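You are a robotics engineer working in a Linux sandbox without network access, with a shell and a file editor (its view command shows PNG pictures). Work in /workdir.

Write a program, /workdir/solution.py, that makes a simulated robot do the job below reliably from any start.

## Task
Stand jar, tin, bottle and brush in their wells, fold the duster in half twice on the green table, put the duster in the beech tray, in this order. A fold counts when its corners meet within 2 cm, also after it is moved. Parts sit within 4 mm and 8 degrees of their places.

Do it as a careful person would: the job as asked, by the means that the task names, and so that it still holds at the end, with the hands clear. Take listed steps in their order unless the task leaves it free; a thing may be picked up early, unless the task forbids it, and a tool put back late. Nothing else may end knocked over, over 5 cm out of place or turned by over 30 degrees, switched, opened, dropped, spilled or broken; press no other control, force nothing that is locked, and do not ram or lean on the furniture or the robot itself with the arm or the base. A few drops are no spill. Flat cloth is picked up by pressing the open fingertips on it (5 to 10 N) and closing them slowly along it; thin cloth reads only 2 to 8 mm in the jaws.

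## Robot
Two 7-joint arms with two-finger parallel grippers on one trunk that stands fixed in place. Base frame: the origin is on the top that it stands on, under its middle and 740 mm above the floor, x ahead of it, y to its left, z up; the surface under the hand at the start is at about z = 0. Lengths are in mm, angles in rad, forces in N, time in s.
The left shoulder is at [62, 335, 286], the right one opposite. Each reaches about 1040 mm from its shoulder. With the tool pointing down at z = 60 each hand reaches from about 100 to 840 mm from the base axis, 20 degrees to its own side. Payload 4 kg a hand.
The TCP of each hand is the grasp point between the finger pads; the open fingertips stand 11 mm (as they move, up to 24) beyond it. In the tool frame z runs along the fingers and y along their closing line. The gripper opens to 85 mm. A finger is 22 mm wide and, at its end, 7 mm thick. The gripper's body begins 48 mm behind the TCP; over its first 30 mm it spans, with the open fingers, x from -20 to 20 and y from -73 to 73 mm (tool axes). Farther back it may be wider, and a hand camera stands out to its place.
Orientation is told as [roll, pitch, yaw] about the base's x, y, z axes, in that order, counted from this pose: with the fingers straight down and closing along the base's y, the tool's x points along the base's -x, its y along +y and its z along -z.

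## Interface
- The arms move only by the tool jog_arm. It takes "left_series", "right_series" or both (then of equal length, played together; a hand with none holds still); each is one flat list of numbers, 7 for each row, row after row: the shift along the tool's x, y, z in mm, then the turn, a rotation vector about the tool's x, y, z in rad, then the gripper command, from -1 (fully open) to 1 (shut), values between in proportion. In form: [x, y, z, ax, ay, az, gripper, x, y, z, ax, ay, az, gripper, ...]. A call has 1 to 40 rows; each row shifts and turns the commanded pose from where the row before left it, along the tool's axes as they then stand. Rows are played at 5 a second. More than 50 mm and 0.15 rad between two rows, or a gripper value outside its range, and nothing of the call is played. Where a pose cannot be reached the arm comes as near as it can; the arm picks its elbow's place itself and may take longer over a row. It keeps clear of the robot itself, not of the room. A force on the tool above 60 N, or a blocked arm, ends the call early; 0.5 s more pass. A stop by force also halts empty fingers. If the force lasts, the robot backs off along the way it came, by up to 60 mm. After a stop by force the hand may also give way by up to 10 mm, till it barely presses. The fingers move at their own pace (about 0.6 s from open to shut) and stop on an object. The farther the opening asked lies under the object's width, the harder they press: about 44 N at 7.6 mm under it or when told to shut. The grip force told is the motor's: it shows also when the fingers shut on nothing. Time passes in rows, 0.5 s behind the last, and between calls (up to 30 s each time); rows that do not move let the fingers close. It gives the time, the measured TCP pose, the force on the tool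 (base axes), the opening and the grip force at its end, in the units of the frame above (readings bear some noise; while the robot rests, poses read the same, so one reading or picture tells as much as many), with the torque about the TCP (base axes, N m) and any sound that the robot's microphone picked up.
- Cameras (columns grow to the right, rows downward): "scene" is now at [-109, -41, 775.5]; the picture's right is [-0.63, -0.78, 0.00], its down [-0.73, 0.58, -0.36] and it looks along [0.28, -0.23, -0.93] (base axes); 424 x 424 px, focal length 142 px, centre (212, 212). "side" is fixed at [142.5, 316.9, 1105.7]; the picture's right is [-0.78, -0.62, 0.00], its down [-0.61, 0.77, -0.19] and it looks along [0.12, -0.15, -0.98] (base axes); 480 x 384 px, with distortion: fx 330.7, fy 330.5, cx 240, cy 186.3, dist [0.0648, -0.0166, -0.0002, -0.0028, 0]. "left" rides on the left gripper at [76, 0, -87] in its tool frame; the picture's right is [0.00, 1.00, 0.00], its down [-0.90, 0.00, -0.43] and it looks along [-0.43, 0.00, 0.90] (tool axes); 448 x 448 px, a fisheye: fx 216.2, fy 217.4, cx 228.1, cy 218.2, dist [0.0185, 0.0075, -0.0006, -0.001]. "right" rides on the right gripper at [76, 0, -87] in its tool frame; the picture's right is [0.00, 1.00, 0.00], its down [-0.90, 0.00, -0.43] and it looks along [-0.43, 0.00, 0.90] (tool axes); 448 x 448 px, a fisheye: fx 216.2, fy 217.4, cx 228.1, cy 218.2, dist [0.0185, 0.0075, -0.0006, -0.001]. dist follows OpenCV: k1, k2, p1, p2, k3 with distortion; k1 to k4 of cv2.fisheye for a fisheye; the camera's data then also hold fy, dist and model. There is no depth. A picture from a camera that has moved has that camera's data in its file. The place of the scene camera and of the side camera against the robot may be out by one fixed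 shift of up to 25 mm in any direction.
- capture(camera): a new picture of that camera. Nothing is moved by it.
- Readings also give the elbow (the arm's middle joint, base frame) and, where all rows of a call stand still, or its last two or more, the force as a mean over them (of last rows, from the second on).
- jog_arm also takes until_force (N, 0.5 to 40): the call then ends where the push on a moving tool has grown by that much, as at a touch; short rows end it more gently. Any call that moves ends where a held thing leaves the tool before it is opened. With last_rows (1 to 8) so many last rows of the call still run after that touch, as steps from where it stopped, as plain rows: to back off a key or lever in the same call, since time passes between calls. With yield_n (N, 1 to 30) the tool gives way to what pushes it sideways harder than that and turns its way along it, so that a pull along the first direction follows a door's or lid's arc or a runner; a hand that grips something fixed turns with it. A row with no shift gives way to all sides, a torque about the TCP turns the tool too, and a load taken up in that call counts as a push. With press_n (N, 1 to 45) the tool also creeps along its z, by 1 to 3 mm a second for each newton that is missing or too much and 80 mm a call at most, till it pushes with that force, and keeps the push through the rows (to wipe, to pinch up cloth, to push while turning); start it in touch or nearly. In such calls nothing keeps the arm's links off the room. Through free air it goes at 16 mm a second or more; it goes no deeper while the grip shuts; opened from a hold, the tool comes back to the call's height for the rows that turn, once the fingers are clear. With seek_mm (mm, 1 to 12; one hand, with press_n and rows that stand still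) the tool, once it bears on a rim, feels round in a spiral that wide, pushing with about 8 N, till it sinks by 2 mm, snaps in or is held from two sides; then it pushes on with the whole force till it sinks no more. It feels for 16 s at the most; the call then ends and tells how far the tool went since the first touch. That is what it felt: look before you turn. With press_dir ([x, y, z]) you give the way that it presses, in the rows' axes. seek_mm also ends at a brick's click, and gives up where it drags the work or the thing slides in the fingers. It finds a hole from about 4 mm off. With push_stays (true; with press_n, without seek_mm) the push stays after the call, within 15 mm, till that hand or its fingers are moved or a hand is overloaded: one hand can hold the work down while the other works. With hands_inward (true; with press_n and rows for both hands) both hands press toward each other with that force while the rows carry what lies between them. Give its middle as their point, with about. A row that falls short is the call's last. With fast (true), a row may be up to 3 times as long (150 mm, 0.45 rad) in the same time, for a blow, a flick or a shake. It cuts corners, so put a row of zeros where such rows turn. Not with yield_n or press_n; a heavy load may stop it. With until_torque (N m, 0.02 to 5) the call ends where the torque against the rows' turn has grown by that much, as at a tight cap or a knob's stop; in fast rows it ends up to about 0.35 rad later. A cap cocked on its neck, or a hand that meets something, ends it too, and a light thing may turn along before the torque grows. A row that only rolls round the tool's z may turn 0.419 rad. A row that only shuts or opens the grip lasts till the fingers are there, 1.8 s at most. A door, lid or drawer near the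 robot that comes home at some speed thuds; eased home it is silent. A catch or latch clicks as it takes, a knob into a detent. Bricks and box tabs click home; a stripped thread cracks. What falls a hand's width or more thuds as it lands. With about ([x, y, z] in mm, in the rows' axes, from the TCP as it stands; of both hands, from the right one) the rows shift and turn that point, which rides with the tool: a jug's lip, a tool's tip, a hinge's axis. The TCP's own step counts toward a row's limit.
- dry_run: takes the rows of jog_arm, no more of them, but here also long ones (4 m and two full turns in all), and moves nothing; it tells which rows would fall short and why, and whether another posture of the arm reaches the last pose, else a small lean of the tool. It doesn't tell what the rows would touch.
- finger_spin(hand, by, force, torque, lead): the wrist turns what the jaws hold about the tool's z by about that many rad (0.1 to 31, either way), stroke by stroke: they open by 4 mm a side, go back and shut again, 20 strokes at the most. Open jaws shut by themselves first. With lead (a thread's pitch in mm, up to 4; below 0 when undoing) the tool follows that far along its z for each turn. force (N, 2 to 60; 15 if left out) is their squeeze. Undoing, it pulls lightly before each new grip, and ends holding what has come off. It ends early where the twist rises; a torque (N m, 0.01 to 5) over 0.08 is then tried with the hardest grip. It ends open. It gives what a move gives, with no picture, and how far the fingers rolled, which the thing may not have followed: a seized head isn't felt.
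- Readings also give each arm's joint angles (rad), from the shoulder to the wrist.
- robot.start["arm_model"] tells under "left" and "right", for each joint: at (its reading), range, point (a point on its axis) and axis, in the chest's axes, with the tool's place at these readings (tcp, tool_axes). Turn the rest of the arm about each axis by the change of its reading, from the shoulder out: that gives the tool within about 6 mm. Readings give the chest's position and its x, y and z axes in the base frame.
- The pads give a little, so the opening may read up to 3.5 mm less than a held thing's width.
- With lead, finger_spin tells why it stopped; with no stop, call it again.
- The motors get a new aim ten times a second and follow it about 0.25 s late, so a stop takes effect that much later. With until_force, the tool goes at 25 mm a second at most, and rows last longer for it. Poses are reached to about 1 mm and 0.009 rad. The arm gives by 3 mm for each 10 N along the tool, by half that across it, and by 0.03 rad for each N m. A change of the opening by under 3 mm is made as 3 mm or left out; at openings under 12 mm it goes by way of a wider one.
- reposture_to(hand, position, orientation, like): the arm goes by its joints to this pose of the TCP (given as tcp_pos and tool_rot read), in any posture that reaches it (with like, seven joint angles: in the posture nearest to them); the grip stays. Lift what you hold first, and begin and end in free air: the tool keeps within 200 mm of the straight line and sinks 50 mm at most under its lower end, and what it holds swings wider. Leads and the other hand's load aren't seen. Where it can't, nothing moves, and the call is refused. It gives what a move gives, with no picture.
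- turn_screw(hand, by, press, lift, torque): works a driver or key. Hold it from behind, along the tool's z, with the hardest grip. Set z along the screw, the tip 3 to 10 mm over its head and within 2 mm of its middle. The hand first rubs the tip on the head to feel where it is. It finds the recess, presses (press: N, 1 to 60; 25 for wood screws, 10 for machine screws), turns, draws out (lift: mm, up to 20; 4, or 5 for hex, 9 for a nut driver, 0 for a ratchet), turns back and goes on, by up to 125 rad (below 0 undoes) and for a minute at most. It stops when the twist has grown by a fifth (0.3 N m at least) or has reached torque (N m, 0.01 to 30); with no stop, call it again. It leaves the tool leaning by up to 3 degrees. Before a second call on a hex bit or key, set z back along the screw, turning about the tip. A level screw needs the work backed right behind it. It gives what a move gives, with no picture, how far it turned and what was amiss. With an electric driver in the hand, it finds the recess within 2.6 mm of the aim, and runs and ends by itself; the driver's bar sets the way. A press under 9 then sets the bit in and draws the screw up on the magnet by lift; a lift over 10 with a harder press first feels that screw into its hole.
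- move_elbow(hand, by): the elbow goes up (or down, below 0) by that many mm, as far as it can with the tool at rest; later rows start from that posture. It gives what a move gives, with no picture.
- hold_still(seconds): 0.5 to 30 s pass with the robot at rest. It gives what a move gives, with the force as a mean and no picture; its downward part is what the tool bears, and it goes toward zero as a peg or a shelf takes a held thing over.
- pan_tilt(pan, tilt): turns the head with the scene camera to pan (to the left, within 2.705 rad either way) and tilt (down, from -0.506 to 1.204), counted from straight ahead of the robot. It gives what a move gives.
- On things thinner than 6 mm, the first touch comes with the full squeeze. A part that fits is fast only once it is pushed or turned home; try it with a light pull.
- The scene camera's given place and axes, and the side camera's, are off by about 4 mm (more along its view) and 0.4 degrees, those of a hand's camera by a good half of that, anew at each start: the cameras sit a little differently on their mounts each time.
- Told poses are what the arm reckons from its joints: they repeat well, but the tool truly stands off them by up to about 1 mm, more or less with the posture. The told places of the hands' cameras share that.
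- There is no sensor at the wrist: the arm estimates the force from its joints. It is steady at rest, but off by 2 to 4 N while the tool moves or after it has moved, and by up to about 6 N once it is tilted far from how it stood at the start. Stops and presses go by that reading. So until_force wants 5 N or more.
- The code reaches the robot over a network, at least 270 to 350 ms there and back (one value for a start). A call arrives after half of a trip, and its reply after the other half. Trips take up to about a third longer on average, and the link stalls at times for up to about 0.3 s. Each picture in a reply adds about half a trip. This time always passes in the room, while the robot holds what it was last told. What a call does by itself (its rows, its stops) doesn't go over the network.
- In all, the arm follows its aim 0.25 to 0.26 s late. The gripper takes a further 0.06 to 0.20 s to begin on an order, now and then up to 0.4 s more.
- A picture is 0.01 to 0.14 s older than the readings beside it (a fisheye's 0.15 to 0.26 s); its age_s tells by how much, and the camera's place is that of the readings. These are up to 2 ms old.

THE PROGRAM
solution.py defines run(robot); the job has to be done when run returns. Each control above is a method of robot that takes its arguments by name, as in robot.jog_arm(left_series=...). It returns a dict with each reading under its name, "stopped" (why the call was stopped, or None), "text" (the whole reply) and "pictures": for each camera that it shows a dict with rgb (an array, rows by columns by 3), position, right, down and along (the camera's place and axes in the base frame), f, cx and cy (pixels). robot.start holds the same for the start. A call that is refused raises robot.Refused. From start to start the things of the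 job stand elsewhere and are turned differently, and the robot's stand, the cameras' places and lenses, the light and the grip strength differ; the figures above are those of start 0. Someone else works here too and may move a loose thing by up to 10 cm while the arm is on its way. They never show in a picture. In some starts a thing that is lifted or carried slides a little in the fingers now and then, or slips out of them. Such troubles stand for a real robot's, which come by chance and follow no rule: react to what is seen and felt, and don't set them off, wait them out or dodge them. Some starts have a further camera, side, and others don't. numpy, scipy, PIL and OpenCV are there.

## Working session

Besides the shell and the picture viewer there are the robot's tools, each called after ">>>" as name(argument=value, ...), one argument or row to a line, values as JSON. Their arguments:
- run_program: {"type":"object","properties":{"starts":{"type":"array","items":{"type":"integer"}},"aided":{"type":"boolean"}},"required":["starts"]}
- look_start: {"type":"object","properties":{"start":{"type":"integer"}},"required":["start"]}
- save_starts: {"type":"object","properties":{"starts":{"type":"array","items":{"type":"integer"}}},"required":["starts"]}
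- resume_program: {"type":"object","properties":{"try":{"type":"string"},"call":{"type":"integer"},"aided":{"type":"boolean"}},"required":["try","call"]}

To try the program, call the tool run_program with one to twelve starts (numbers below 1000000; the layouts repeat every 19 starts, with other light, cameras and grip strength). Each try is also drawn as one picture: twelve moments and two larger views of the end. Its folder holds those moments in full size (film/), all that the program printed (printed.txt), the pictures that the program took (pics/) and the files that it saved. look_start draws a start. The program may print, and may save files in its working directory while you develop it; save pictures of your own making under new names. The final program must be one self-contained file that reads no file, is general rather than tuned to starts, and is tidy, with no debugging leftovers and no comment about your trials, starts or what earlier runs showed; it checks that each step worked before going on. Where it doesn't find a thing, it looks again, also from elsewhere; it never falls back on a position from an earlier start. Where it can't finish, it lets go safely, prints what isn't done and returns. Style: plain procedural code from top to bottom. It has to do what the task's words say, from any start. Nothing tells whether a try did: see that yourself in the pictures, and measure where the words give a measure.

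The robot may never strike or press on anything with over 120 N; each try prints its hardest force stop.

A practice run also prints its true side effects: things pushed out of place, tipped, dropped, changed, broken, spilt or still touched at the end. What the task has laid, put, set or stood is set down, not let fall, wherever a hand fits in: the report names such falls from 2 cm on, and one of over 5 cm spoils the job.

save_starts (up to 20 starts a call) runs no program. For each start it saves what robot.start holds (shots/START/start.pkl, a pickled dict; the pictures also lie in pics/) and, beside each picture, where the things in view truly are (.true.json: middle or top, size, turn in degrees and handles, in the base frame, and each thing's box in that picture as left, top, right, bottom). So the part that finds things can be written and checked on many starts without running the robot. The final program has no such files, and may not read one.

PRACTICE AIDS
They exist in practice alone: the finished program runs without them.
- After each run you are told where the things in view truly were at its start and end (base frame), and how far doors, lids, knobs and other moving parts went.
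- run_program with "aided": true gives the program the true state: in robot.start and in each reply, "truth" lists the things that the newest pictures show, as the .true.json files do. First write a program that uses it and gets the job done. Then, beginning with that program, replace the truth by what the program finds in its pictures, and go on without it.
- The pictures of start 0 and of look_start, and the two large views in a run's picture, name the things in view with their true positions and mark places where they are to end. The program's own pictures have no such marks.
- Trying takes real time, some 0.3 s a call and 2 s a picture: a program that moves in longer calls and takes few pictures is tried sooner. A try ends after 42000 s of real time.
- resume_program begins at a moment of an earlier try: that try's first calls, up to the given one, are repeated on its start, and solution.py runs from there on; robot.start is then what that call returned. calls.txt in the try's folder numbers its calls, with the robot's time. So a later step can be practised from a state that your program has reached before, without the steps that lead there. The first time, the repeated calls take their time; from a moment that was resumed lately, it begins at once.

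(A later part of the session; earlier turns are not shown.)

```bash
cd /workdir; ls; wc -l src/*.py; cat dev/build.sh; cat dev/harness.py; cat dev/x59.py
```

```text
__pycache__
dev
log.txt
out
pics
runs
shots
solution.py
src
src_069
src_096
src_124
src_128
src_130
src_134
src_before_turn
start0
   108 src/a_geometry.py
   156 src/b_model.py
   220 src/c_motion.py
   213 src/d_vision.py
   267 src/e_survey.py
   319 src/f_items.py
   332 src/g_duster_sight.py
   361 src/h_duster_moves.py
   132 src/i_stow.py
   403 src/j_duster.py
    46 src/z_run.py
  2557 total
cd /workdir; cat src/[a-y]_*.py $1 > solution.py


# ================= development harness
import time, pickle, traceback
class Spy:
    def __init__(s,robot):
        s.r=robot; s.start=robot.start; s.Refused=robot.Refused; s.n=0; s.truth=robot.start.get('truth'); s.k=0; s.quiet=False; s.t0=time.time()
    def __getattr__(s,name):
        f=getattr(s.r,name)
        def g(**k):
            r=f(**k); s.n+=1
            if r.get('truth'): s.truth=r['truth']
            odd=[l for l in r['text'].split('\n') if not l.startswith(('left_','right_','chest','head','time','left joints','right joints','truth'))and l.strip() and 'as much as was asked' not in l and 'sank and bears' not in l]
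            if name=='capture':
                s.k+=1
                if not s.quiet: print(f'   [{s.n}] picture v{s.k:03d} {k["camera"]}')
                pickle.dump(dict(picture=r['pictures'][k['camera']],camera=k['camera'],truth=r.get('truth'),readings={a:b for a,b in arm['readings'].items() if a not in('pictures','truth')},
                                 scene={a:b for a,b in scene.items() if 'views' not in a}),open(f'v{s.k:03d}.pkl','wb'))
            elif odd and name!='dry_run': print(f'   [{s.n}] {name} t={r.get("time_s")}',[o[:200] for o in odd])
            return r
        return g
def truth(name):
    T=arm['robot'].truth; T=T['things'] if isinstance(T,dict) else T
    for t in T:
        if name in t['name'] and 'centre' in t: return t
def show(h):
    r=arm['readings']; print('   ',h,r[h+'_tcp_pos'],r[h+'_tool_rot'],'F',r[h+'_contact_force'],'open',r[h+'_opening'],'ff',r[h+'_finger_force'],r[h+'_joint angles'],'elbow off',round(float(norm(elbow_and_wrist(h,pose_of(h))[0]-r[h+'_elbow']))))
def clock(tag=''): print(f'   == {tag} call {arm["robot"].n} sim {arm["readings"]["time_s"]} wall {time.time()-arm["robot"].t0:.0f}')

import builtins
_log=open('log.txt','w')
def print(*a,**k):
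    """everything goes to log.txt; only marked lines to the console"""
    builtins.print(*a,file=_log,flush=True)
    if a and isinstance(a[0],str) and a[0].startswith(('TROUBLE','Not ','!')): builtins.print(*a)
def resume(robot,run,k):
    """take up the scene of an earlier run's k-th picture"""
    spy=Spy(robot); arm['robot']=spy; note(robot.start)
    scene.update(pickle.load(open(f'/workdir/runs/{run}/v{k:03d}.pkl','rb'))['scene'])
    for h in HANDS: arm[h,'opening'],arm[h,'load'],arm[h,'missed']=opening_of(h),NO_LOAD,[]
    return spy
def true_corners():
    t=truth('duster') if arm['robot'].truth else None
    return None if t is None else np.array(t['own_corners'])
def report(sight):
    C=true_corners(); k=arm['robot'].k
    print(f'sight v{k:03d} t={arm["readings"]["time_s"]:.0f} area {sight["area"]:.2f} whole {sight["whole"]}',[(round(c[0],2),c[1][:2].round().tolist()) for c in sight['crosses']])
    if C is not None: print('   true',C.round().tolist(),truth('duster')['lies_open'],'gaps',[round(float(norm(C[i]-C[j]))) for i in range(4) for j in range(i)])
    cv2.imwrite(f's{k:03d}.png',draw_sight(sight,C))
def draw_sight(sight,C=None):
    P=sight['points']; im=sample(sight['view']['rgb'],project(sight['view'],P)).clip(0,255).astype(np.uint8)[::-1,::-1,::-1].copy()
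    px=lambda p:tuple(int(round(v)) for v in ((P[-1,-1]-p)[1::-1]/2))
    for p in sight['outline'][::3]: im[px(p)[::-1]]=(0,255,255)
    for k,t in enumerate(sight['traces'][:3]):
        if len(t)>20: cv2.polylines(im,[np.array([px(p) for p in t])],False,((0,160,0),(0,140,255),(0,0,0))[k],1); cv2.putText(im,str(4*len(t)-4),px(t[len(t)//2]),0,.35,(0,255,255))
    for s,p,arms in sight['crosses']:
        for a in arms: cv2.line(im,px(p),px(p+a*16),(0,0,255),1)
        cv2.putText(im,f'{s:.1f}',px(p-arms.sum(0)*25),0,.35,(255,255,255))
    for q in (C if C is not None else []): cv2.circle(im,px(q),2,(255,0,255),-1)
    return im
# end of shared
def closeup(point,name,hands=HANDS,slant=0.0,side=None,dist=140,half=45):
    v=look_at(point,dist,list(hands),slant=slant,side=side); c=project(v,point); r=half*v['f']/norm(point-v['position'])
    g=np.stack(np.meshgrid(np.linspace(-r,r,300),np.linspace(-r,r,300)),-1)+c
    im=bgr8(sample(v['rgb'],g))
    C=true_corners()
    for q in (C if C is not None else []): cv2.circle(im,tuple(int(x) for x in (project(v,q)-c+r)/r*150),2,(255,0,255),-1)
    cv2.putText(im,name,(2,12),0,.45,(255,255,255)); arm.setdefault('crops',[]).append(im); save_crops(); return v
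def bgr8(im): return np.clip(im,0,255).astype(np.uint8)[...,::-1].copy()
def save_crops(n=5):
    ims=list(arm['crops'])
    while len(ims)%n: ims.append(ims[0]*0)
    cv2.imwrite('/workdir/out/crops.png' if False else 'crops.png',np.vstack([np.hstack(ims[k:k+n]) for k in range(0,len(ims),n)]))

import json
def gaps():
    C=true_corners(); return [] if C is None else [round(float(norm(C[i]-C[j]))) for i in range(4) for j in range(i)]
def shot(tag,cam,point,half=170,n=5):
    v=capture(cam); c=project(v,point); r=half*v['f']/norm(point-v['position'])
    g=np.stack(np.meshgrid(np.linspace(-r,r,300),np.linspace(-r,r,300)),-1)
    flip=-1 if v['axes'][2,1]>0 else 1
    im=bgr8(sample(v['rgb'],flip*g+c))
    cv2.putText(im,tag,(2,12),0,.45,(0,255,255)); arm.setdefault('crops',[]).append(im); save_crops(n)
def rel(tag,way,look=True):
    if look: capture('scene')
    C=true_corners(); m=C.mean(0); a=across(way)
    print('!',tag,' '.join(f'({(c-m)@way:.0f},{(c-m)@a:.0f},z{c[2]:.0f})' for c in C),[opening_of(h) for h in HANDS])
def plain(x):
    if isinstance(x,dict): return {k:plain(v) for k,v in x.items() if k not in('paths','take','path','lines')}
    return np.round(x,3).tolist() if isinstance(x,(np.ndarray,np.floating)) else x
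OUT=[]; CAP=1300
class Enough(BaseException): pass
def record(stage,sight,m,smoothed=False):
    if stage==0 and arm['readings']['time_s']>CAP: raise Enough
    C=true_corners(); p=arm.get('plan') or {}
    d=dict(stage=stage,v=arm['robot'].k,call=arm['robot'].n,t=arm['readings']['time_s'],area=sight['area'],smoothed=smoothed,C=None if C is None else C.tolist(),m=plain(m),plan=plain(p),lifted=arm.get('lifted'),shut=arm.get('shut'),tray=bool(ground(sight['box'][0])==TRAY_FLOOR))
    if stage==2:
        d.update(judge=plain(arm.pop('judge',None)),last=scene['last fold'].tolist(),box=plain(np.r_[sight['box'][0][:2],sight['box'][1:]]),traybox=plain(np.r_[scene['solids']['tray'][0][0][:2],scene['solids']['tray'][0][1]]),var=arm.get('var'))
        if 'path' in p: d.update(endlean=plain(lean_of(p['path'][1][-1])),takelean=plain(lean_of(p['take'][1])))
    if 'paths' in p: d['leans']=[lean_of(p['paths'][h][1][-1]).round(2).tolist() for h in HANDS]; d['swing']=float(wrap(angle_of(p['lines'][-1])-angle_of(p['lines'][0]))); d['takeleans']=[lean_of(p['take'][h][1]).round(2).tolist() for h in HANDS]
    open('rec.jsonl','a').write(json.dumps(d,default=float)+'\n')
    g=gaps()
    if stage==2: OUT.append(('t' if d['tray'] else 'q')+(str(max(g)) if g else '')+f'/{min(m["gap"],99):.0f}')
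    elif g and stage!=0: OUT.append(f'F{d["t"]:.0f}' if stage=='flat' else ('x' if m is None else 'h')+str(sorted(g)[1]))
def held(tag,hand,way):
    if arm['robot'].truth:
        capture('scene'); C=true_corners()
        if C is not None:
            C=C-tips_of(pose_of(hand)); a=across(way)
            print(tag,' '.join(f'({c@way:.0f},{c@a:.0f},{c[2]:.0f})' for c in C),opening_of(hand))
import random
RNG=random.Random()
final_run=run
PEELS=dict(back=PEELING.copy(),up=np.array([(-3.,60),(-8,105),(-15,140),(-20,165),(-20,CARRYING_HEIGHT)]))
def snapshot(tag,hand,way):
    if not arm['robot'].truth: return
    capture(hand); C=true_corners()
    if C is not None:
        C=C-tips_of(pose_of(hand)); arm['var'][tag]=np.c_[C@way,C@across(way),C[:,2]].round().tolist()
def carry_folded(sight, place):
    global FACES,TABLE_LEAD
    V=arm['var']=dict(place=place,src='tray' if over_tray(sight) else 'table',peel='back'); FACES=(-1,0.),(1,2.5)
    if V['src']=='tray':
        V['press']=SCOOP_PRESS['tray']=RNG.choice([(0.,3.),(-.7,5.5)]); V['peel']=RNG.choice(['back','up']); FACES=RNG.choice([((-1,0.),(1,6.)),((-1,6.),(1,0.))])
    TABLE_LEAD=RNG.choice([.4,.65]); P=PEELS[V['peel']]
    middle, angle = sight["box"][:2]
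    outward = max(heading(angle + np.arange(4) * np.pi / 2), key=lambda way: way @ scene["last fold"])
    plan = plan_carry(middle + outward * extent(sight, middle, outward), outward, place)
    if plan["cost"] > 12:
        raise Trouble("the folded duster cannot be carried from where it lies")
    hand, take, path = plan["hand"], plan["take"], plan["path"]; arm["plan"] = plan
    print("stow", round(plan["cost"], 2), hand, lean_of(take[1]).round(2), plan["way"].round(2), plan["opening"],V)
    C=true_corners()
    if C is not None:
        C=C-(tips_of(take)-outward*plan['opening']/2); V['before']=np.c_[C@outward,C@across(outward),C[:,2]].round().tolist()
    scoop(plan); snapshot('scooped',hand,outward)
    tips = at_height(tips_of(pose_of(hand)) + outward * P[:, :1], P[:, 1])
    carry({hand: holding(hand, tips, facing_of(take[1]), lean_of(take[1]))}, 20.0); snapshot('peeled',hand,outward)
    travel(hand, (path[0][0], path[1][0]), lowest=min(path[0][0, 2], pose_of(hand)[0][2]), step=30.0)
    carry({hand: path}, 20.0)
    scene["last fold"] = plan["way"]
    expect_duster(tips_of(pose_of(hand)) - plan["way"] * STOWING[-1, 0])
    let_go([hand], 30.0, plan["way"] * plan["lead"]); V['laid']=True
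_release=release_duster
def release_duster(): OUT.append('!'); _release()
CAP=2900
def run(robot):
    global CAP
    spy=Spy(robot); spy.quiet=True
    if not spy.truth:
        CAP=1e9; return final_run(spy)
    try:
        begin(spy); stand_in_wells(); OUT.append(f'I{arm["readings"]["time_s"]:.0f}')
        get_ready()
        while True:
            fold_and_stow(); OUT.append(f'DONE{arm["readings"]["time_s"]:.0f}')
            try:
                for n in range(2):
                    sight=look_at_duster(*LOOKS[2]); carry_folded(sight,'tray')
                    sight=look_at_duster(*LOOKS[2]); gap=corner_gap(sight) if is_quarter(sight) else np.inf
                    record(2,sight,dict(gap=gap,extra=True)); fit_tray(sight['view'])
                    if max(gaps() or [99])>30: break
            except Trouble as t: print(f'Looking again: {t}.'); release_duster()
    except Trouble as t: print('TROUBLE',t)
    except Enough: OUT.append('cap')
    except Exception: print('TROUBLE',traceback.format_exc()[-600:])
    try:
        check_wells(); _release()
        for h in HANDS: park(h)
    except Exception: print('TROUBLE',traceback.format_exc()[-400:])
    print('!',' '.join(OUT))
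```

```bash
cd /workdir; cat src/j_duster.py; cat src/z_run.py
```

```text
# ---------------------------------------------------------------- spreading, folding and putting away

# How two hands lift and lay the cloth: the distance between them, the cloth's width and hanging length, its drag,
# how far they draw back as they lift, how far the first wrist leans outward at the pinch, how far both lean ahead as the
# laying begins and ends (which keeps the lower layers from ending short), how deep they press, how often they may try,
# the least and the most that the first should hold, their openings before and after, and their pace.
SPREAD = dict(span=200.0, width=DUSTER, hang=DUSTER - 34, drag=70.0, draw=90.0, tilt=0.0, leads=(0.0, -0.35),
              depth=1.0, tries=3, thickness=(0.0, 85.0), opening=PINCH_OPENING, release=30.0, step=30.0)
STRETCH = dict(SPREAD, span=330.0, width=380.0, hang=250.0, drag=40.0, draw=0.0, leads=(0.0, 0.0))
FIRST_FOLD = dict(STRETCH, span=278.0, width=DUSTER + 24, hang=150.0, drag=150.0, tries=1, release=26.0, step=25.0)
TURN_OVER = dict(FIRST_FOLD, hang=206.0, drag=110.0, tries=2)
SECOND_FOLD = dict(span=130.0, width=DUSTER / 2 + 30, hang=155.0, drag=150.0, draw=0.0, tilt=0.4, leads=(0.55, 0.62),
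                   depth=2.0, tries=1, thickness=(3.3, 8.0), opening=48.0, release=20.0, step=15.0)
# The width of the strip that keeps its face up when the duster is turned over.
STRIP = 100.0
# The lower half of a fold tends to end short, so the line that it hangs from is moved this far into the upper one.
FOLD_SHIFT = 2.5
# The stations of the fingertips when they press down the folded duster's top tip: how far inside it, and how high.
PAT = np.array([(34.0, 70), (34, 20), (18, 16), (7, 14)])
PAT_RISE = 2.0
# How far inside the hem the corners of the tilted fingertips stand.
HEM_BITE = 6.0
# The drags for a fold, each with its price: the shorter ones are for where there is little room.
FOLD_DRAGS = (150.0, 0.0), (110.0, 0.6), (70.0, 1.6)
# A pinch near a corner would tuck it under, so it keeps this far from the crosses.
CORNER_CLEARANCE = 32.0
# For each number of folds: from how far the duster is looked at, and how thick it lies.
LOOKS = (400.0, 2.0), (320.0, 4.0), (240.0, 6.0)
# The time, in seconds, after which the program gives up.
TIME_LIMIT = 9000.0


def clear_part(sight, trace):
    """The part of a trace that is not near a corner, nor near an end where a corner may be hidden."""
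    along = 4.0 * np.arange(len(trace))
    from_end = np.minimum(along, along[::-1])
    clear, apart = from_end >= 44, np.ones(len(trace), bool)
    for _, place, _ in sight["crosses"]:
        index = np.argmin(norm(trace - place))
        if norm(trace[index] - place) < 8 and from_end[index] < 40:
            clear |= (from_end >= 16) & (np.abs(along - along[index]) < CROSSES_APART - 2 * CORNER_CLEARANCE)
        apart &= norm(trace - place) > CORNER_CLEARANCE
    usable = np.flatnonzero(clear & apart)
    return trace[usable[0]:usable[-1] + 1] if len(usable) else trace[:0]


def body_side(sight, point, line):
    """The direction across the line in which more of the cloth lies."""
    side = across(unit(line))
    return side * (1 if side @ (at_height(sight["points"][sight["mask"]].mean(0)) - point) > 0 else -1)


def edge_holds(sight, sharp):
    """Pairs of points on one stripe: (cost, points, their ways to each other, the length of stripe between them).

    The corners of the edge that is held stay as they are, while the other two are drawn out. So sharp ones are best held.
    """
    pairs = []
    for trace in sight["traces"][:4]:
        part, gain = clear_part(sight, trace), 0.8 * sum(norm(trace - place).min() < 12 for place in sharp)
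        count = min(len(part), int(SPREAD["span"] / 4) + 1)
        for length in {count, min(count, 36)}:
            for first in {0, len(part) - length} if length < count else {(len(part) - length) // 2}:
                piece = part[first:first + length]
                if length > 29 and norm(piece[0] - piece[-1]) > 112:
                    span = 4.0 * (length - 1)
                    inwards = unit(piece[8] - piece[0]), unit(piece[-9] - piece[-1])
                    pairs.append(((SPREAD["span"] - span) / 50 - gain + DICE.uniform(0, 0.4), piece[[0, -1]], inwards, span))
    return sorted(pairs, key=lambda pair: pair[0])


def far_holds(sight):
    """Pairs of points far apart that lie near the hem, or at the ends of the heap: (cost, points)."""
    places = [(0.0, point) for trace in sight["traces"] if len(clear_part(sight, trace)) for point in clear_part(sight, trace)[[0, -1]]]
    places += [(1 - score, place + way * CORNER_CLEARANCE) for score, place, ways in sight["crosses"] for way in ways]
    cloth = at_height(sight["points"][sight["mask"]])
    for way in heading(sight["box"][1] + np.arange(8) * np.pi / 4):
        ring = cloth[np.abs(norm(cloth - cloth[np.argmax(cloth @ way)]) - 66) < 4]
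        places.append((0.8, ring.mean(0)))
    inner = ndimage.binary_erosion(sight["mask"], iterations=4).astype(np.float32)
    places = [(doubt + DICE.uniform(0, 0.3), point) for doubt, point in places if read_at(sight, inner, point) > 0.5
              and all(norm(point - place) > CORNER_CLEARANCE - 3 for _, place, _ in sight["crosses"])]
    pairs = [(doubt_a + doubt_b + max(STRETCH["span"] - norm(b - a), 0) / 80, np.array([a, b]))
             for (doubt_a, a), (doubt_b, b) in itertools.combinations(places, 2) if 130 < norm(b - a) < STRETCH["span"] + 20]
    return sorted(pairs, key=lambda pair: pair[0])


def plan_spread(sight, sharp, inset):
    """The best plan to lift the duster by one edge, pinching this far inside its stripe, and lay it out flat."""
    best, pairs = {"cost": np.inf}, edge_holds(sight, sharp)
    if not pairs:
        return best
    ends, ways, costs = pair_lanes(SPREAD)
    middles = ends - ways * CROSSES_APART / 2
    costs = costs + np.minimum(line_cost(middles, across(ways), FIRST_FOLD), 0.5 + line_cost(middles, ways, FIRST_FOLD))
    for cost, points, inwards, span in pairs:
        if cost + 0.3 < best["cost"]:
            body = body_side(sight, np.mean(points, 0), points[1] - points[0])
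            plan = plan_pair(points + body * inset, inwards, body, dict(SPREAD, span=span), ends, ways, costs - costs.min())
            print("edge", round(span), round(cost, 2), round(plan["cost"], 2))  # DEBUG
            best = min(best, dict(plan, cost=plan["cost"] + cost), key=lambda option: option["cost"])
    return best


def plan_stretch(sight):
    """The best plan to lift the duster by two points far apart: pulled taut, it falls into one plain fold and shows an edge."""
    best, (ends, ways, costs) = {"cost": np.inf}, pair_lanes(STRETCH)
    costs = costs + np.minimum(*(line_cost(ends - ways * 100 + across(ways) * sign * 80, unit(ways + across(ways) * sign), SPREAD)
                                 for sign in (1, -1)))
    for (cost, points), sign in itertools.product(far_holds(sight)[:10], (1, -1)):
        if cost + 0.3 < best["cost"]:
            line = unit(points[1] - points[0])
            plan = plan_pair(points, (line, -line), across(line) * sign, STRETCH, ends, ways, costs - costs.min())
            best = min(best, dict(plan, cost=plan["cost"] + cost), key=lambda option: option["cost"])
    return best


def single_holds(sight):
    """Points to lift the duster by with one hand: (cost, point, the direction to the hem). Best is an end of a long stripe."""
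    holds_found = []
    for trace in sight["traces"]:
        part = clear_part(sight, trace)
        for point in part[[0, len(part) // 2, -1]] if len(part) else []:
            index = np.argmin(norm(trace - point))
            hem = -body_side(sight, point, trace[index + 4] - trace[index - 4])
            holds_found.append((-max(index, len(trace) - index) / 50 - len(trace) / 100, point, hem))
    for score, place, ways in sight["crosses"]:
        holds_found += [(-score / 2, place + way * CORNER_CLEARANCE, -other) for way, other in (ways, ways[::-1])]
    inner = at_height(sight["points"][ndimage.binary_erosion(sight["mask"], iterations=12)])
    for point in DICE.permutation(inner)[:20]:
        if all(norm(point - place) > 2 * CORNER_CLEARANCE for _, place, _ in sight["crosses"]):
            holds_found.append((1 - norm(point - sight["box"][0]) / 200, point, unit(point - sight["box"][0])))
    if not holds_found:
        raise Trouble("the duster shows no place to take it by")
    return holds_found


def hang_and_lay(sight):
    """Lift the duster with one hand until it hangs, and draw it out, edges upward, where both hands reach it."""
    hang = 1.25 * DUSTER
    hold_costs, points, hems = (np.repeat(part, 12, 0) for part in zip(*single_holds(sight)))
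    turns = np.tile(np.arange(12) * np.pi / 6, len(points) // 12)
    hold_costs = hold_costs + 0.5 * np.cos(turns) ** 2 + DICE.uniform(0, 0.3, len(turns))
    options = []
    for hand in HANDS:
        takes = pinching(hand, points, angle_of(hems) + turns)
        take_costs = solo_cost(hand, takes) + footing_cost(takes)
        if take_costs.min() > 4:
            continue
        ends, ways, costs = lanes(hang, 30.0, 190.0, [hand])
        waists = [ends - ways * back for back in (0, 0.7 * hang)]
        costs = costs + sum(reach_cost(each, waist) for each in HANDS for waist in waists) / 2 + reach_cost(hand, ends - ways * hang)
        ends, ways, costs = best_lanes(ends, ways, costs)
        costs = costs + line_cost(ends - ways * 150, ways, dict(STRETCH, span=300.0)) + DICE.uniform(0, 0.2, len(costs))
        tips = laying_tips(ends, ways, hang, 30.0)
        facings = angle_of(-ways)[:, None] + turns[:12, None, None]
        paths = holding(hand, tips + 0 * facings[..., None], facings)
        lay_costs = costs + solo_cost(hand, paths).max(-1)
        twists = 0.5 * (1 - np.cos(turns[:, None] - turns[:12]))
        total = (hold_costs + take_costs)[:, None] + twists + lay_costs.min(1)
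        take, spin = np.unravel_index(np.argmin(total), total.shape)
        lane = np.argmin(lay_costs[spin])
        options.append((total.min(), hand, (takes[0][take], takes[1][take]), (paths[0][spin, lane], paths[1][spin, lane]),
                        ends[lane] - ways[lane] * hang / 2))
    if not options:
        raise Trouble("no hand can get at the duster")
    cost, hand, take, path, middle = min(options, key=lambda option: option[0])
    print("hang", hand, round(cost, 2), tips_of(take).round(), "->", tips_of(path)[[0, -1]].round().tolist())  # DEBUG
    pinch({hand: take})
    carry_alone(hand, sight["box"][0], path, hang + 130, 30.0)
    expect_duster(middle)
    let_go([hand])


def plan_turn_over(sight, corner):
    """The cloth is to hang from a line near an edge that is far from this corner, and be laid with the corner's underside up."""
    best, (middle, angle), (ends, ways, costs) = {"cost": np.inf}, sight["box"][:2], pair_lanes(TURN_OVER)
    costs = costs + line_cost(ends - ways * (STRIP - HEM), across(ways), SPREAD)
    for body in heading(angle + np.arange(4) * np.pi / 2):
        if body @ corner["outward"] < 0:
            base, line = middle + body * (extent(sight, middle, body) - STRIP), across(body)
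            points, side = [base + way * (extent(sight, base, way) - 18) for way in (-line, line)], np.sign(line @ corner["outward"])
            tips = ends - ways * TURN_OVER["hang"] - across(ways) * side * DUSTER / 2
            total = costs + lying_cost(tips[:, None]) + np.minimum(*(reach_cost(hand, tips) for hand in HANDS))
            plan = plan_pair(points, (line, -line), body, dict(TURN_OVER, span=norm(points[1] - points[0])), ends, ways, total - costs.min())
            best = min(best, dict(plan, side=side), key=lambda option: option["cost"])
    return best


def uncurl(sight, corner):
    """Take the curl out of a corner of the spread duster. Tells whether the hands could get at it.

    A crease stays in this cloth until it is bent back. So the tip is stroked out from above, the corner is laid with its
    underside up and stroked out from that side, and the duster is spread again by the strip that has kept its face up.
    """
    plan = plan_turn_over(sight, corner)
    print("turn plan", round(plan["cost"], 2))  # DEBUG
    if plan["cost"] > 7:
        return False
    record("curled", sight, corner)  # DEBUG
    stroke_out(sight, corner)
    lift_and_lay(plan)
    sight, way = look_at_duster(*LOOKS[0]), plan["way"]
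    corner = max(corners_of(sight), key=lambda each: each["outward"] @ (-way - across(way) * plan["side"]))
    record("turned", sight, corner)  # DEBUG
    if corner["short"] < 50:
        stroke_out(sight, corner)
    front = np.max(sight["outline"] @ way)
    strip = dict(sight, mask=sight["mask"] & (sight["points"] @ way > front - 40),
                 traces=[trace for trace in sight["traces"] if np.abs(trace @ way - front + STRIP - HEM).max() < 40])
    plan = plan_spread(strip, [], 0.0)
    print("back plan", round(plan["cost"], 2))  # DEBUG
    if plan["cost"] < 9:
        lift_and_lay(plan)
    return True


def limp_corners(sight, corners):
    """The two opposite corners whose tips give way more easily than the others; the one that stands up more comes first."""
    corners = [dict(corner, rise=tip_rise(sight, corner)) for corner in corners]
    record("rises", sight, dict(rise=[c["rise"] for c in corners], short=[c["short"] for c in corners], tips=np.array([c["tip"] for c in corners])))  # DEBUG
    pair = max(corners[::2], corners[1::2], key=lambda two: sum(min(each["short"], CURLED) + 0.25 * max(each["rise"], 0) for each in two))
    return sorted(pair, key=lambda each: -each["rise"])


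def plan_first_fold(lines, limp):
    """The cloth is to hang from one of these middle lines, so that its halves fall together, and be laid down like that.

    A tip that stands up is apt to be tucked in under the lower half, so it is best kept in the upper one.
    """
    best, floor = {"cost": np.inf}, np.inf
    for drag, price in FOLD_DRAGS:
        if price + 0.3 > best["cost"]:
            break
        ends, ways, costs = pair_lanes(dict(FIRST_FOLD, drag=drag))
        costs = costs + price + line_cost(ends - ways * DUSTER / 4, ways, SECOND_FOLD)
        floor = min(floor, costs.min())
        for (doubt, points, inward), sign in itertools.product(lines, (1, -1)):
            body = inward * sign
            a, b = points + body * FOLD_SHIFT
            line = unit(b - a)
            lower, upper = sorted(limp, key=lambda corner: corner["outward"] @ body)
            style = dict(FIRST_FOLD, drag=drag, span=min(norm(b - a), CROSSES_APART) + 12)
            plan = plan_pair((a - 6 * line, b + 6 * line), (line, -line), body, style, ends, ways, costs)
            plan.update(cost=plan["cost"] + doubt / 10 + 0.2 * (sign < 0) + 0.15 * max(lower["rise"] - max(upper["rise"], 4), 0),
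                        limp_side=np.sign(across(body) @ upper["outward"]))
            plan.update(doubt=doubt, sign=sign)  # DEBUG
            best = min(best, plan, key=lambda option: option["cost"])
    return dict(best, floor=floor)


def look_at_hem(half):
    """Look closely at the middle of the half-folded duster's hem, and give the place where it ends."""
    hem, inward, steps = at_height(half["hem"], ground(half["hem"]) + 2), half["inward"], np.arange(-15, 14, 0.5)
    view = look_at(hem, 150)
    points = hem + inward * steps[:, None] + across(inward) * np.linspace(-22, 22, 23)[:, None, None]
    blue = sample(view["blue"], project(view, points)).mean(0)
    return half["hem"] + inward * np.clip(steps[0] + 0.5 * np.sum(1 - blue[steps < 8] / (np.median(blue[steps > 6]) + 0.01)), -5, 5)


def plan_second_fold(half):
    """The same for the half-folded cloth. A tilted pinch right at the hem gathers both its layers alike.

    The upper layer's limp corner is to end on top, in sight: at the bottom it would be dragged over the table and tucked in.
    """
    limp_end = across(-half["inward"]) * scene["limp side"]
    points = look_at_hem(half) + half["inward"] * (HEM_BITE + 11 * math.cos(SECOND_FOLD["tilt"])), half["fold"] - half["inward"] * 12
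    line = unit(points[1] - points[0])
    best = {"cost": np.inf}
    for drag, price in FOLD_DRAGS:
        if price + 0.3 > best["cost"]:
            break
        style = dict(SECOND_FOLD, drag=drag, span=norm(points[1] - points[0]))
        ends, ways, costs = pair_lanes(style)
        costs = costs + price + stowing_costs(ends, ways) / 2
        plans = [plan_pair(points, (line, -line), body, style, ends, ways, costs + 4 * (body @ limp_end < 0))
                 for body in (across(line), -across(line))]
        best = min(best, *plans, key=lambda option: option["cost"])
    return best


def release_duster():
    """After a mishap: set the cloth down and lift the hands clear."""
    shut = [hand for hand in HANDS if arm[hand, "opening"] < 1]
    if shut:
        expect_duster(np.mean([pose_of(hand)[0] for hand in shut], 0))
    if any(holds(hand) for hand in shut):
        let_go(shut)
    low = [hand for hand in HANDS if pose_of(hand)[0][2] < 130]
    for hand in HANDS:
        arm[hand, "opening"] = max(arm[hand, "opening"], 30.0)
    if low:
        jog({hand: [pose_of(hand), (at_height(pose_of(hand)[0], 140), pose_of(hand)[1])] for hand in low})
    part_hands()


def time_left():
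    return TIME_LIMIT - arm["readings"]["time_s"]


def fold_once(sight, tries):
    """Make the first fold if the duster lies flat with its tips out, and else take it a step nearer to that. Tells whether it was made."""
    corners, hurried = corners_of(sight) if sight["area"] > 0.8 else [], time_left() < 700
    sharp = [corner["cross"] for corner in corners if corner["sharp"] or hurried and corner["cross"] is not None]
    curled = sorted((corner for corner in corners if corner["curled"]), key=lambda corner: -corner["short"])
    tries["flat"] += len(sharp) == 4
    lines = [line for line in middle_lines(sight, sharp) if len(sharp) + hurried > 3 and line[0] < min(9 + 2 * tries["flat"], 14)]
    if lines:
        limp = limp_corners(sight, corners)
        curled = limp[:1] if limp[0]["rise"] > 12 + 4 * tries["turns"] and not hurried else []
        plan = None if curled else plan_first_fold(lines, limp)
        if plan and plan["cost"] < plan["floor"] + 4 + tries["flat"]:
            record("flat", sight, plan)  # DEBUG
            scene["limp side"] = plan["limp_side"]
            lift_and_lay(plan)
            return True
    if curled and is_flat(sight) and not hurried and uncurl(sight, curled[0]):
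        tries["turns"] += 1
    else:
        open_out(sight, sharp, tries)
    return False


def open_out(sight, sharp, tries):
    """Lift the duster by the best hold that it offers, and lay it out."""
    in_vain = tries["edges"] if sight["area"] < 0.6 else 0
    tries["edges"] = 0
    if in_vain > 1 or is_quarter(sight) and open_corner(sight) or sight["area"] < 0.34 and over_tray(sight):
        hang_and_lay(sight)
        return
    edge = plan_spread(sight, sharp, 16.0 * (in_vain > 0 or half_of(sight) is not None))
    stretch = plan_stretch(sight) if edge["cost"] > 5 else edge
    plan = stretch if stretch["cost"] < edge["cost"] - 2 - 4 * (sight["area"] > 0.6) else edge
    if plan["cost"] < 7 + 3 * sight["area"] and (plan is edge or tries["stretches"] < 2):
        tries["edges"], tries["stretches"] = (in_vain + 1, 0) if plan is edge else (0, tries["stretches"] + 1)
        lift_and_lay(plan)
    else:
        tries["stretches"] = 0
        hang_and_lay(sight)


def fold_again(sight):
    """Make the second fold, if the first one is good. Tells whether it was made."""
    half = half_of(sight)
    record(1, sight, half)  # DEBUG
    if half is None or half["error"] > 24:
        return False
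    plan = plan_second_fold(half)
    print("second plan", round(plan["cost"], 2))  # DEBUG
    if plan["cost"] > 12:
        return False
    scene["last fold"] = plan["way"]
    lift_and_lay(plan)
    return True


def allowed_gap():
    """The greatest estimated gap between the corners that is let pass. It leaves a margin as long as there is time to do better."""
    return np.interp(time_left(), (800, 2000, 4000, 8000), (28.0, 18.0, 15.0, 13.5))


def move_quarter(sight, corner, tries):
    """Press the twice folded duster's top tip down if it stands up, and take it to the tray if its corners meet. Tells whether it did."""
    in_tray = over_tray(sight)
    if corner["rise"] > PAT_RISE and corner["gap"] < 30 and not tries["pats", in_tray]:
        tries["pats", in_tray] += 1
        smooth(corner["tip"], corner["outward"], *PAT.T)
    elif corner["gap"] < allowed_gap() + 4 and not in_tray and tries["scoops"] < 3:
        tries["scoops"] += 1
        stow(sight, 6.0 * (tries["scoops"] - 1))
    else:
        return False
    return True


def fold_and_stow():
    """Spread the duster, fold it twice and lay it in the tray. After each step it is looked at; a bad fold is made anew."""
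    folds, mishaps, tries = 0, 0, collections.Counter()
    while mishaps < 12 and time_left() > 0:
        try:
            if mishaps:
                release_duster()
            sight = look_at_duster(*LOOKS[folds])
            if folds == 0:
                record(0, sight, None)  # DEBUG
                folds = int(fold_once(sight, tries))
            elif folds == 1:
                # A second fold that goes wrong leaves the first one out of shape too.
                folds, tries = 0, collections.Counter()
                folds = 2 * fold_again(sight)
            else:
                corner = judge_corner(sight)
                record(2, sight, corner)  # DEBUG
                if corner["gap"] < allowed_gap() and inside_tray(sight):
                    return
                folds = 2 * move_quarter(sight, corner, tries)
            mishaps = 0
        except Trouble as trouble:
            print(f"Looking again: {trouble}.")
            mishaps += 1
    raise Trouble("the duster could not be folded and put away")


# ---------------------------------------------------------------- the job

def get_ready():
    """Before the fine work on the duster: measure both hands' cameras, and the tray's place."""
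    try:
        for hand in HANDS:
            calibrate(hand)
        look_at_tray()
    except Trouble as trouble:
        print(f"Going on with rougher measures: {trouble}.")


def check_wells():
    """Look whether the four things still stand in their wells, and stand them in again if not."""
    hand = min(HANDS, key=lambda each: norm(scene["solids"]["holder"][0][0] - SHOULDER[each]) + 1000 * ((each, "mount") not in scene))
    try:
        for name in BANDS:
            check_well(name, hand)
    except Trouble as trouble:
        print(f"Looking again: {trouble}.")
        scene["surveyed"] = False
        stand_in_wells()


def run(robot):
    to_do = ["standing jar, tin, bottle and brush in their wells", "folding the duster twice and putting it in the tray"]
    try:
        begin(robot)
        stand_in_wells()
        to_do.pop(0)
        get_ready()
        fold_and_stow()
        to_do = ["the last check of the wells"]
        check_wells()
        print("Done.")
    except Trouble as trouble:
        print(f"Giving up: {trouble}. Not done: {'; '.join(to_do)}.")
    try:
        if "park" in scene:
            release_duster()
            for hand in HANDS:
                park(hand)
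    except Trouble as trouble:
        print(f"The hands are not parked: {trouble}.")
```

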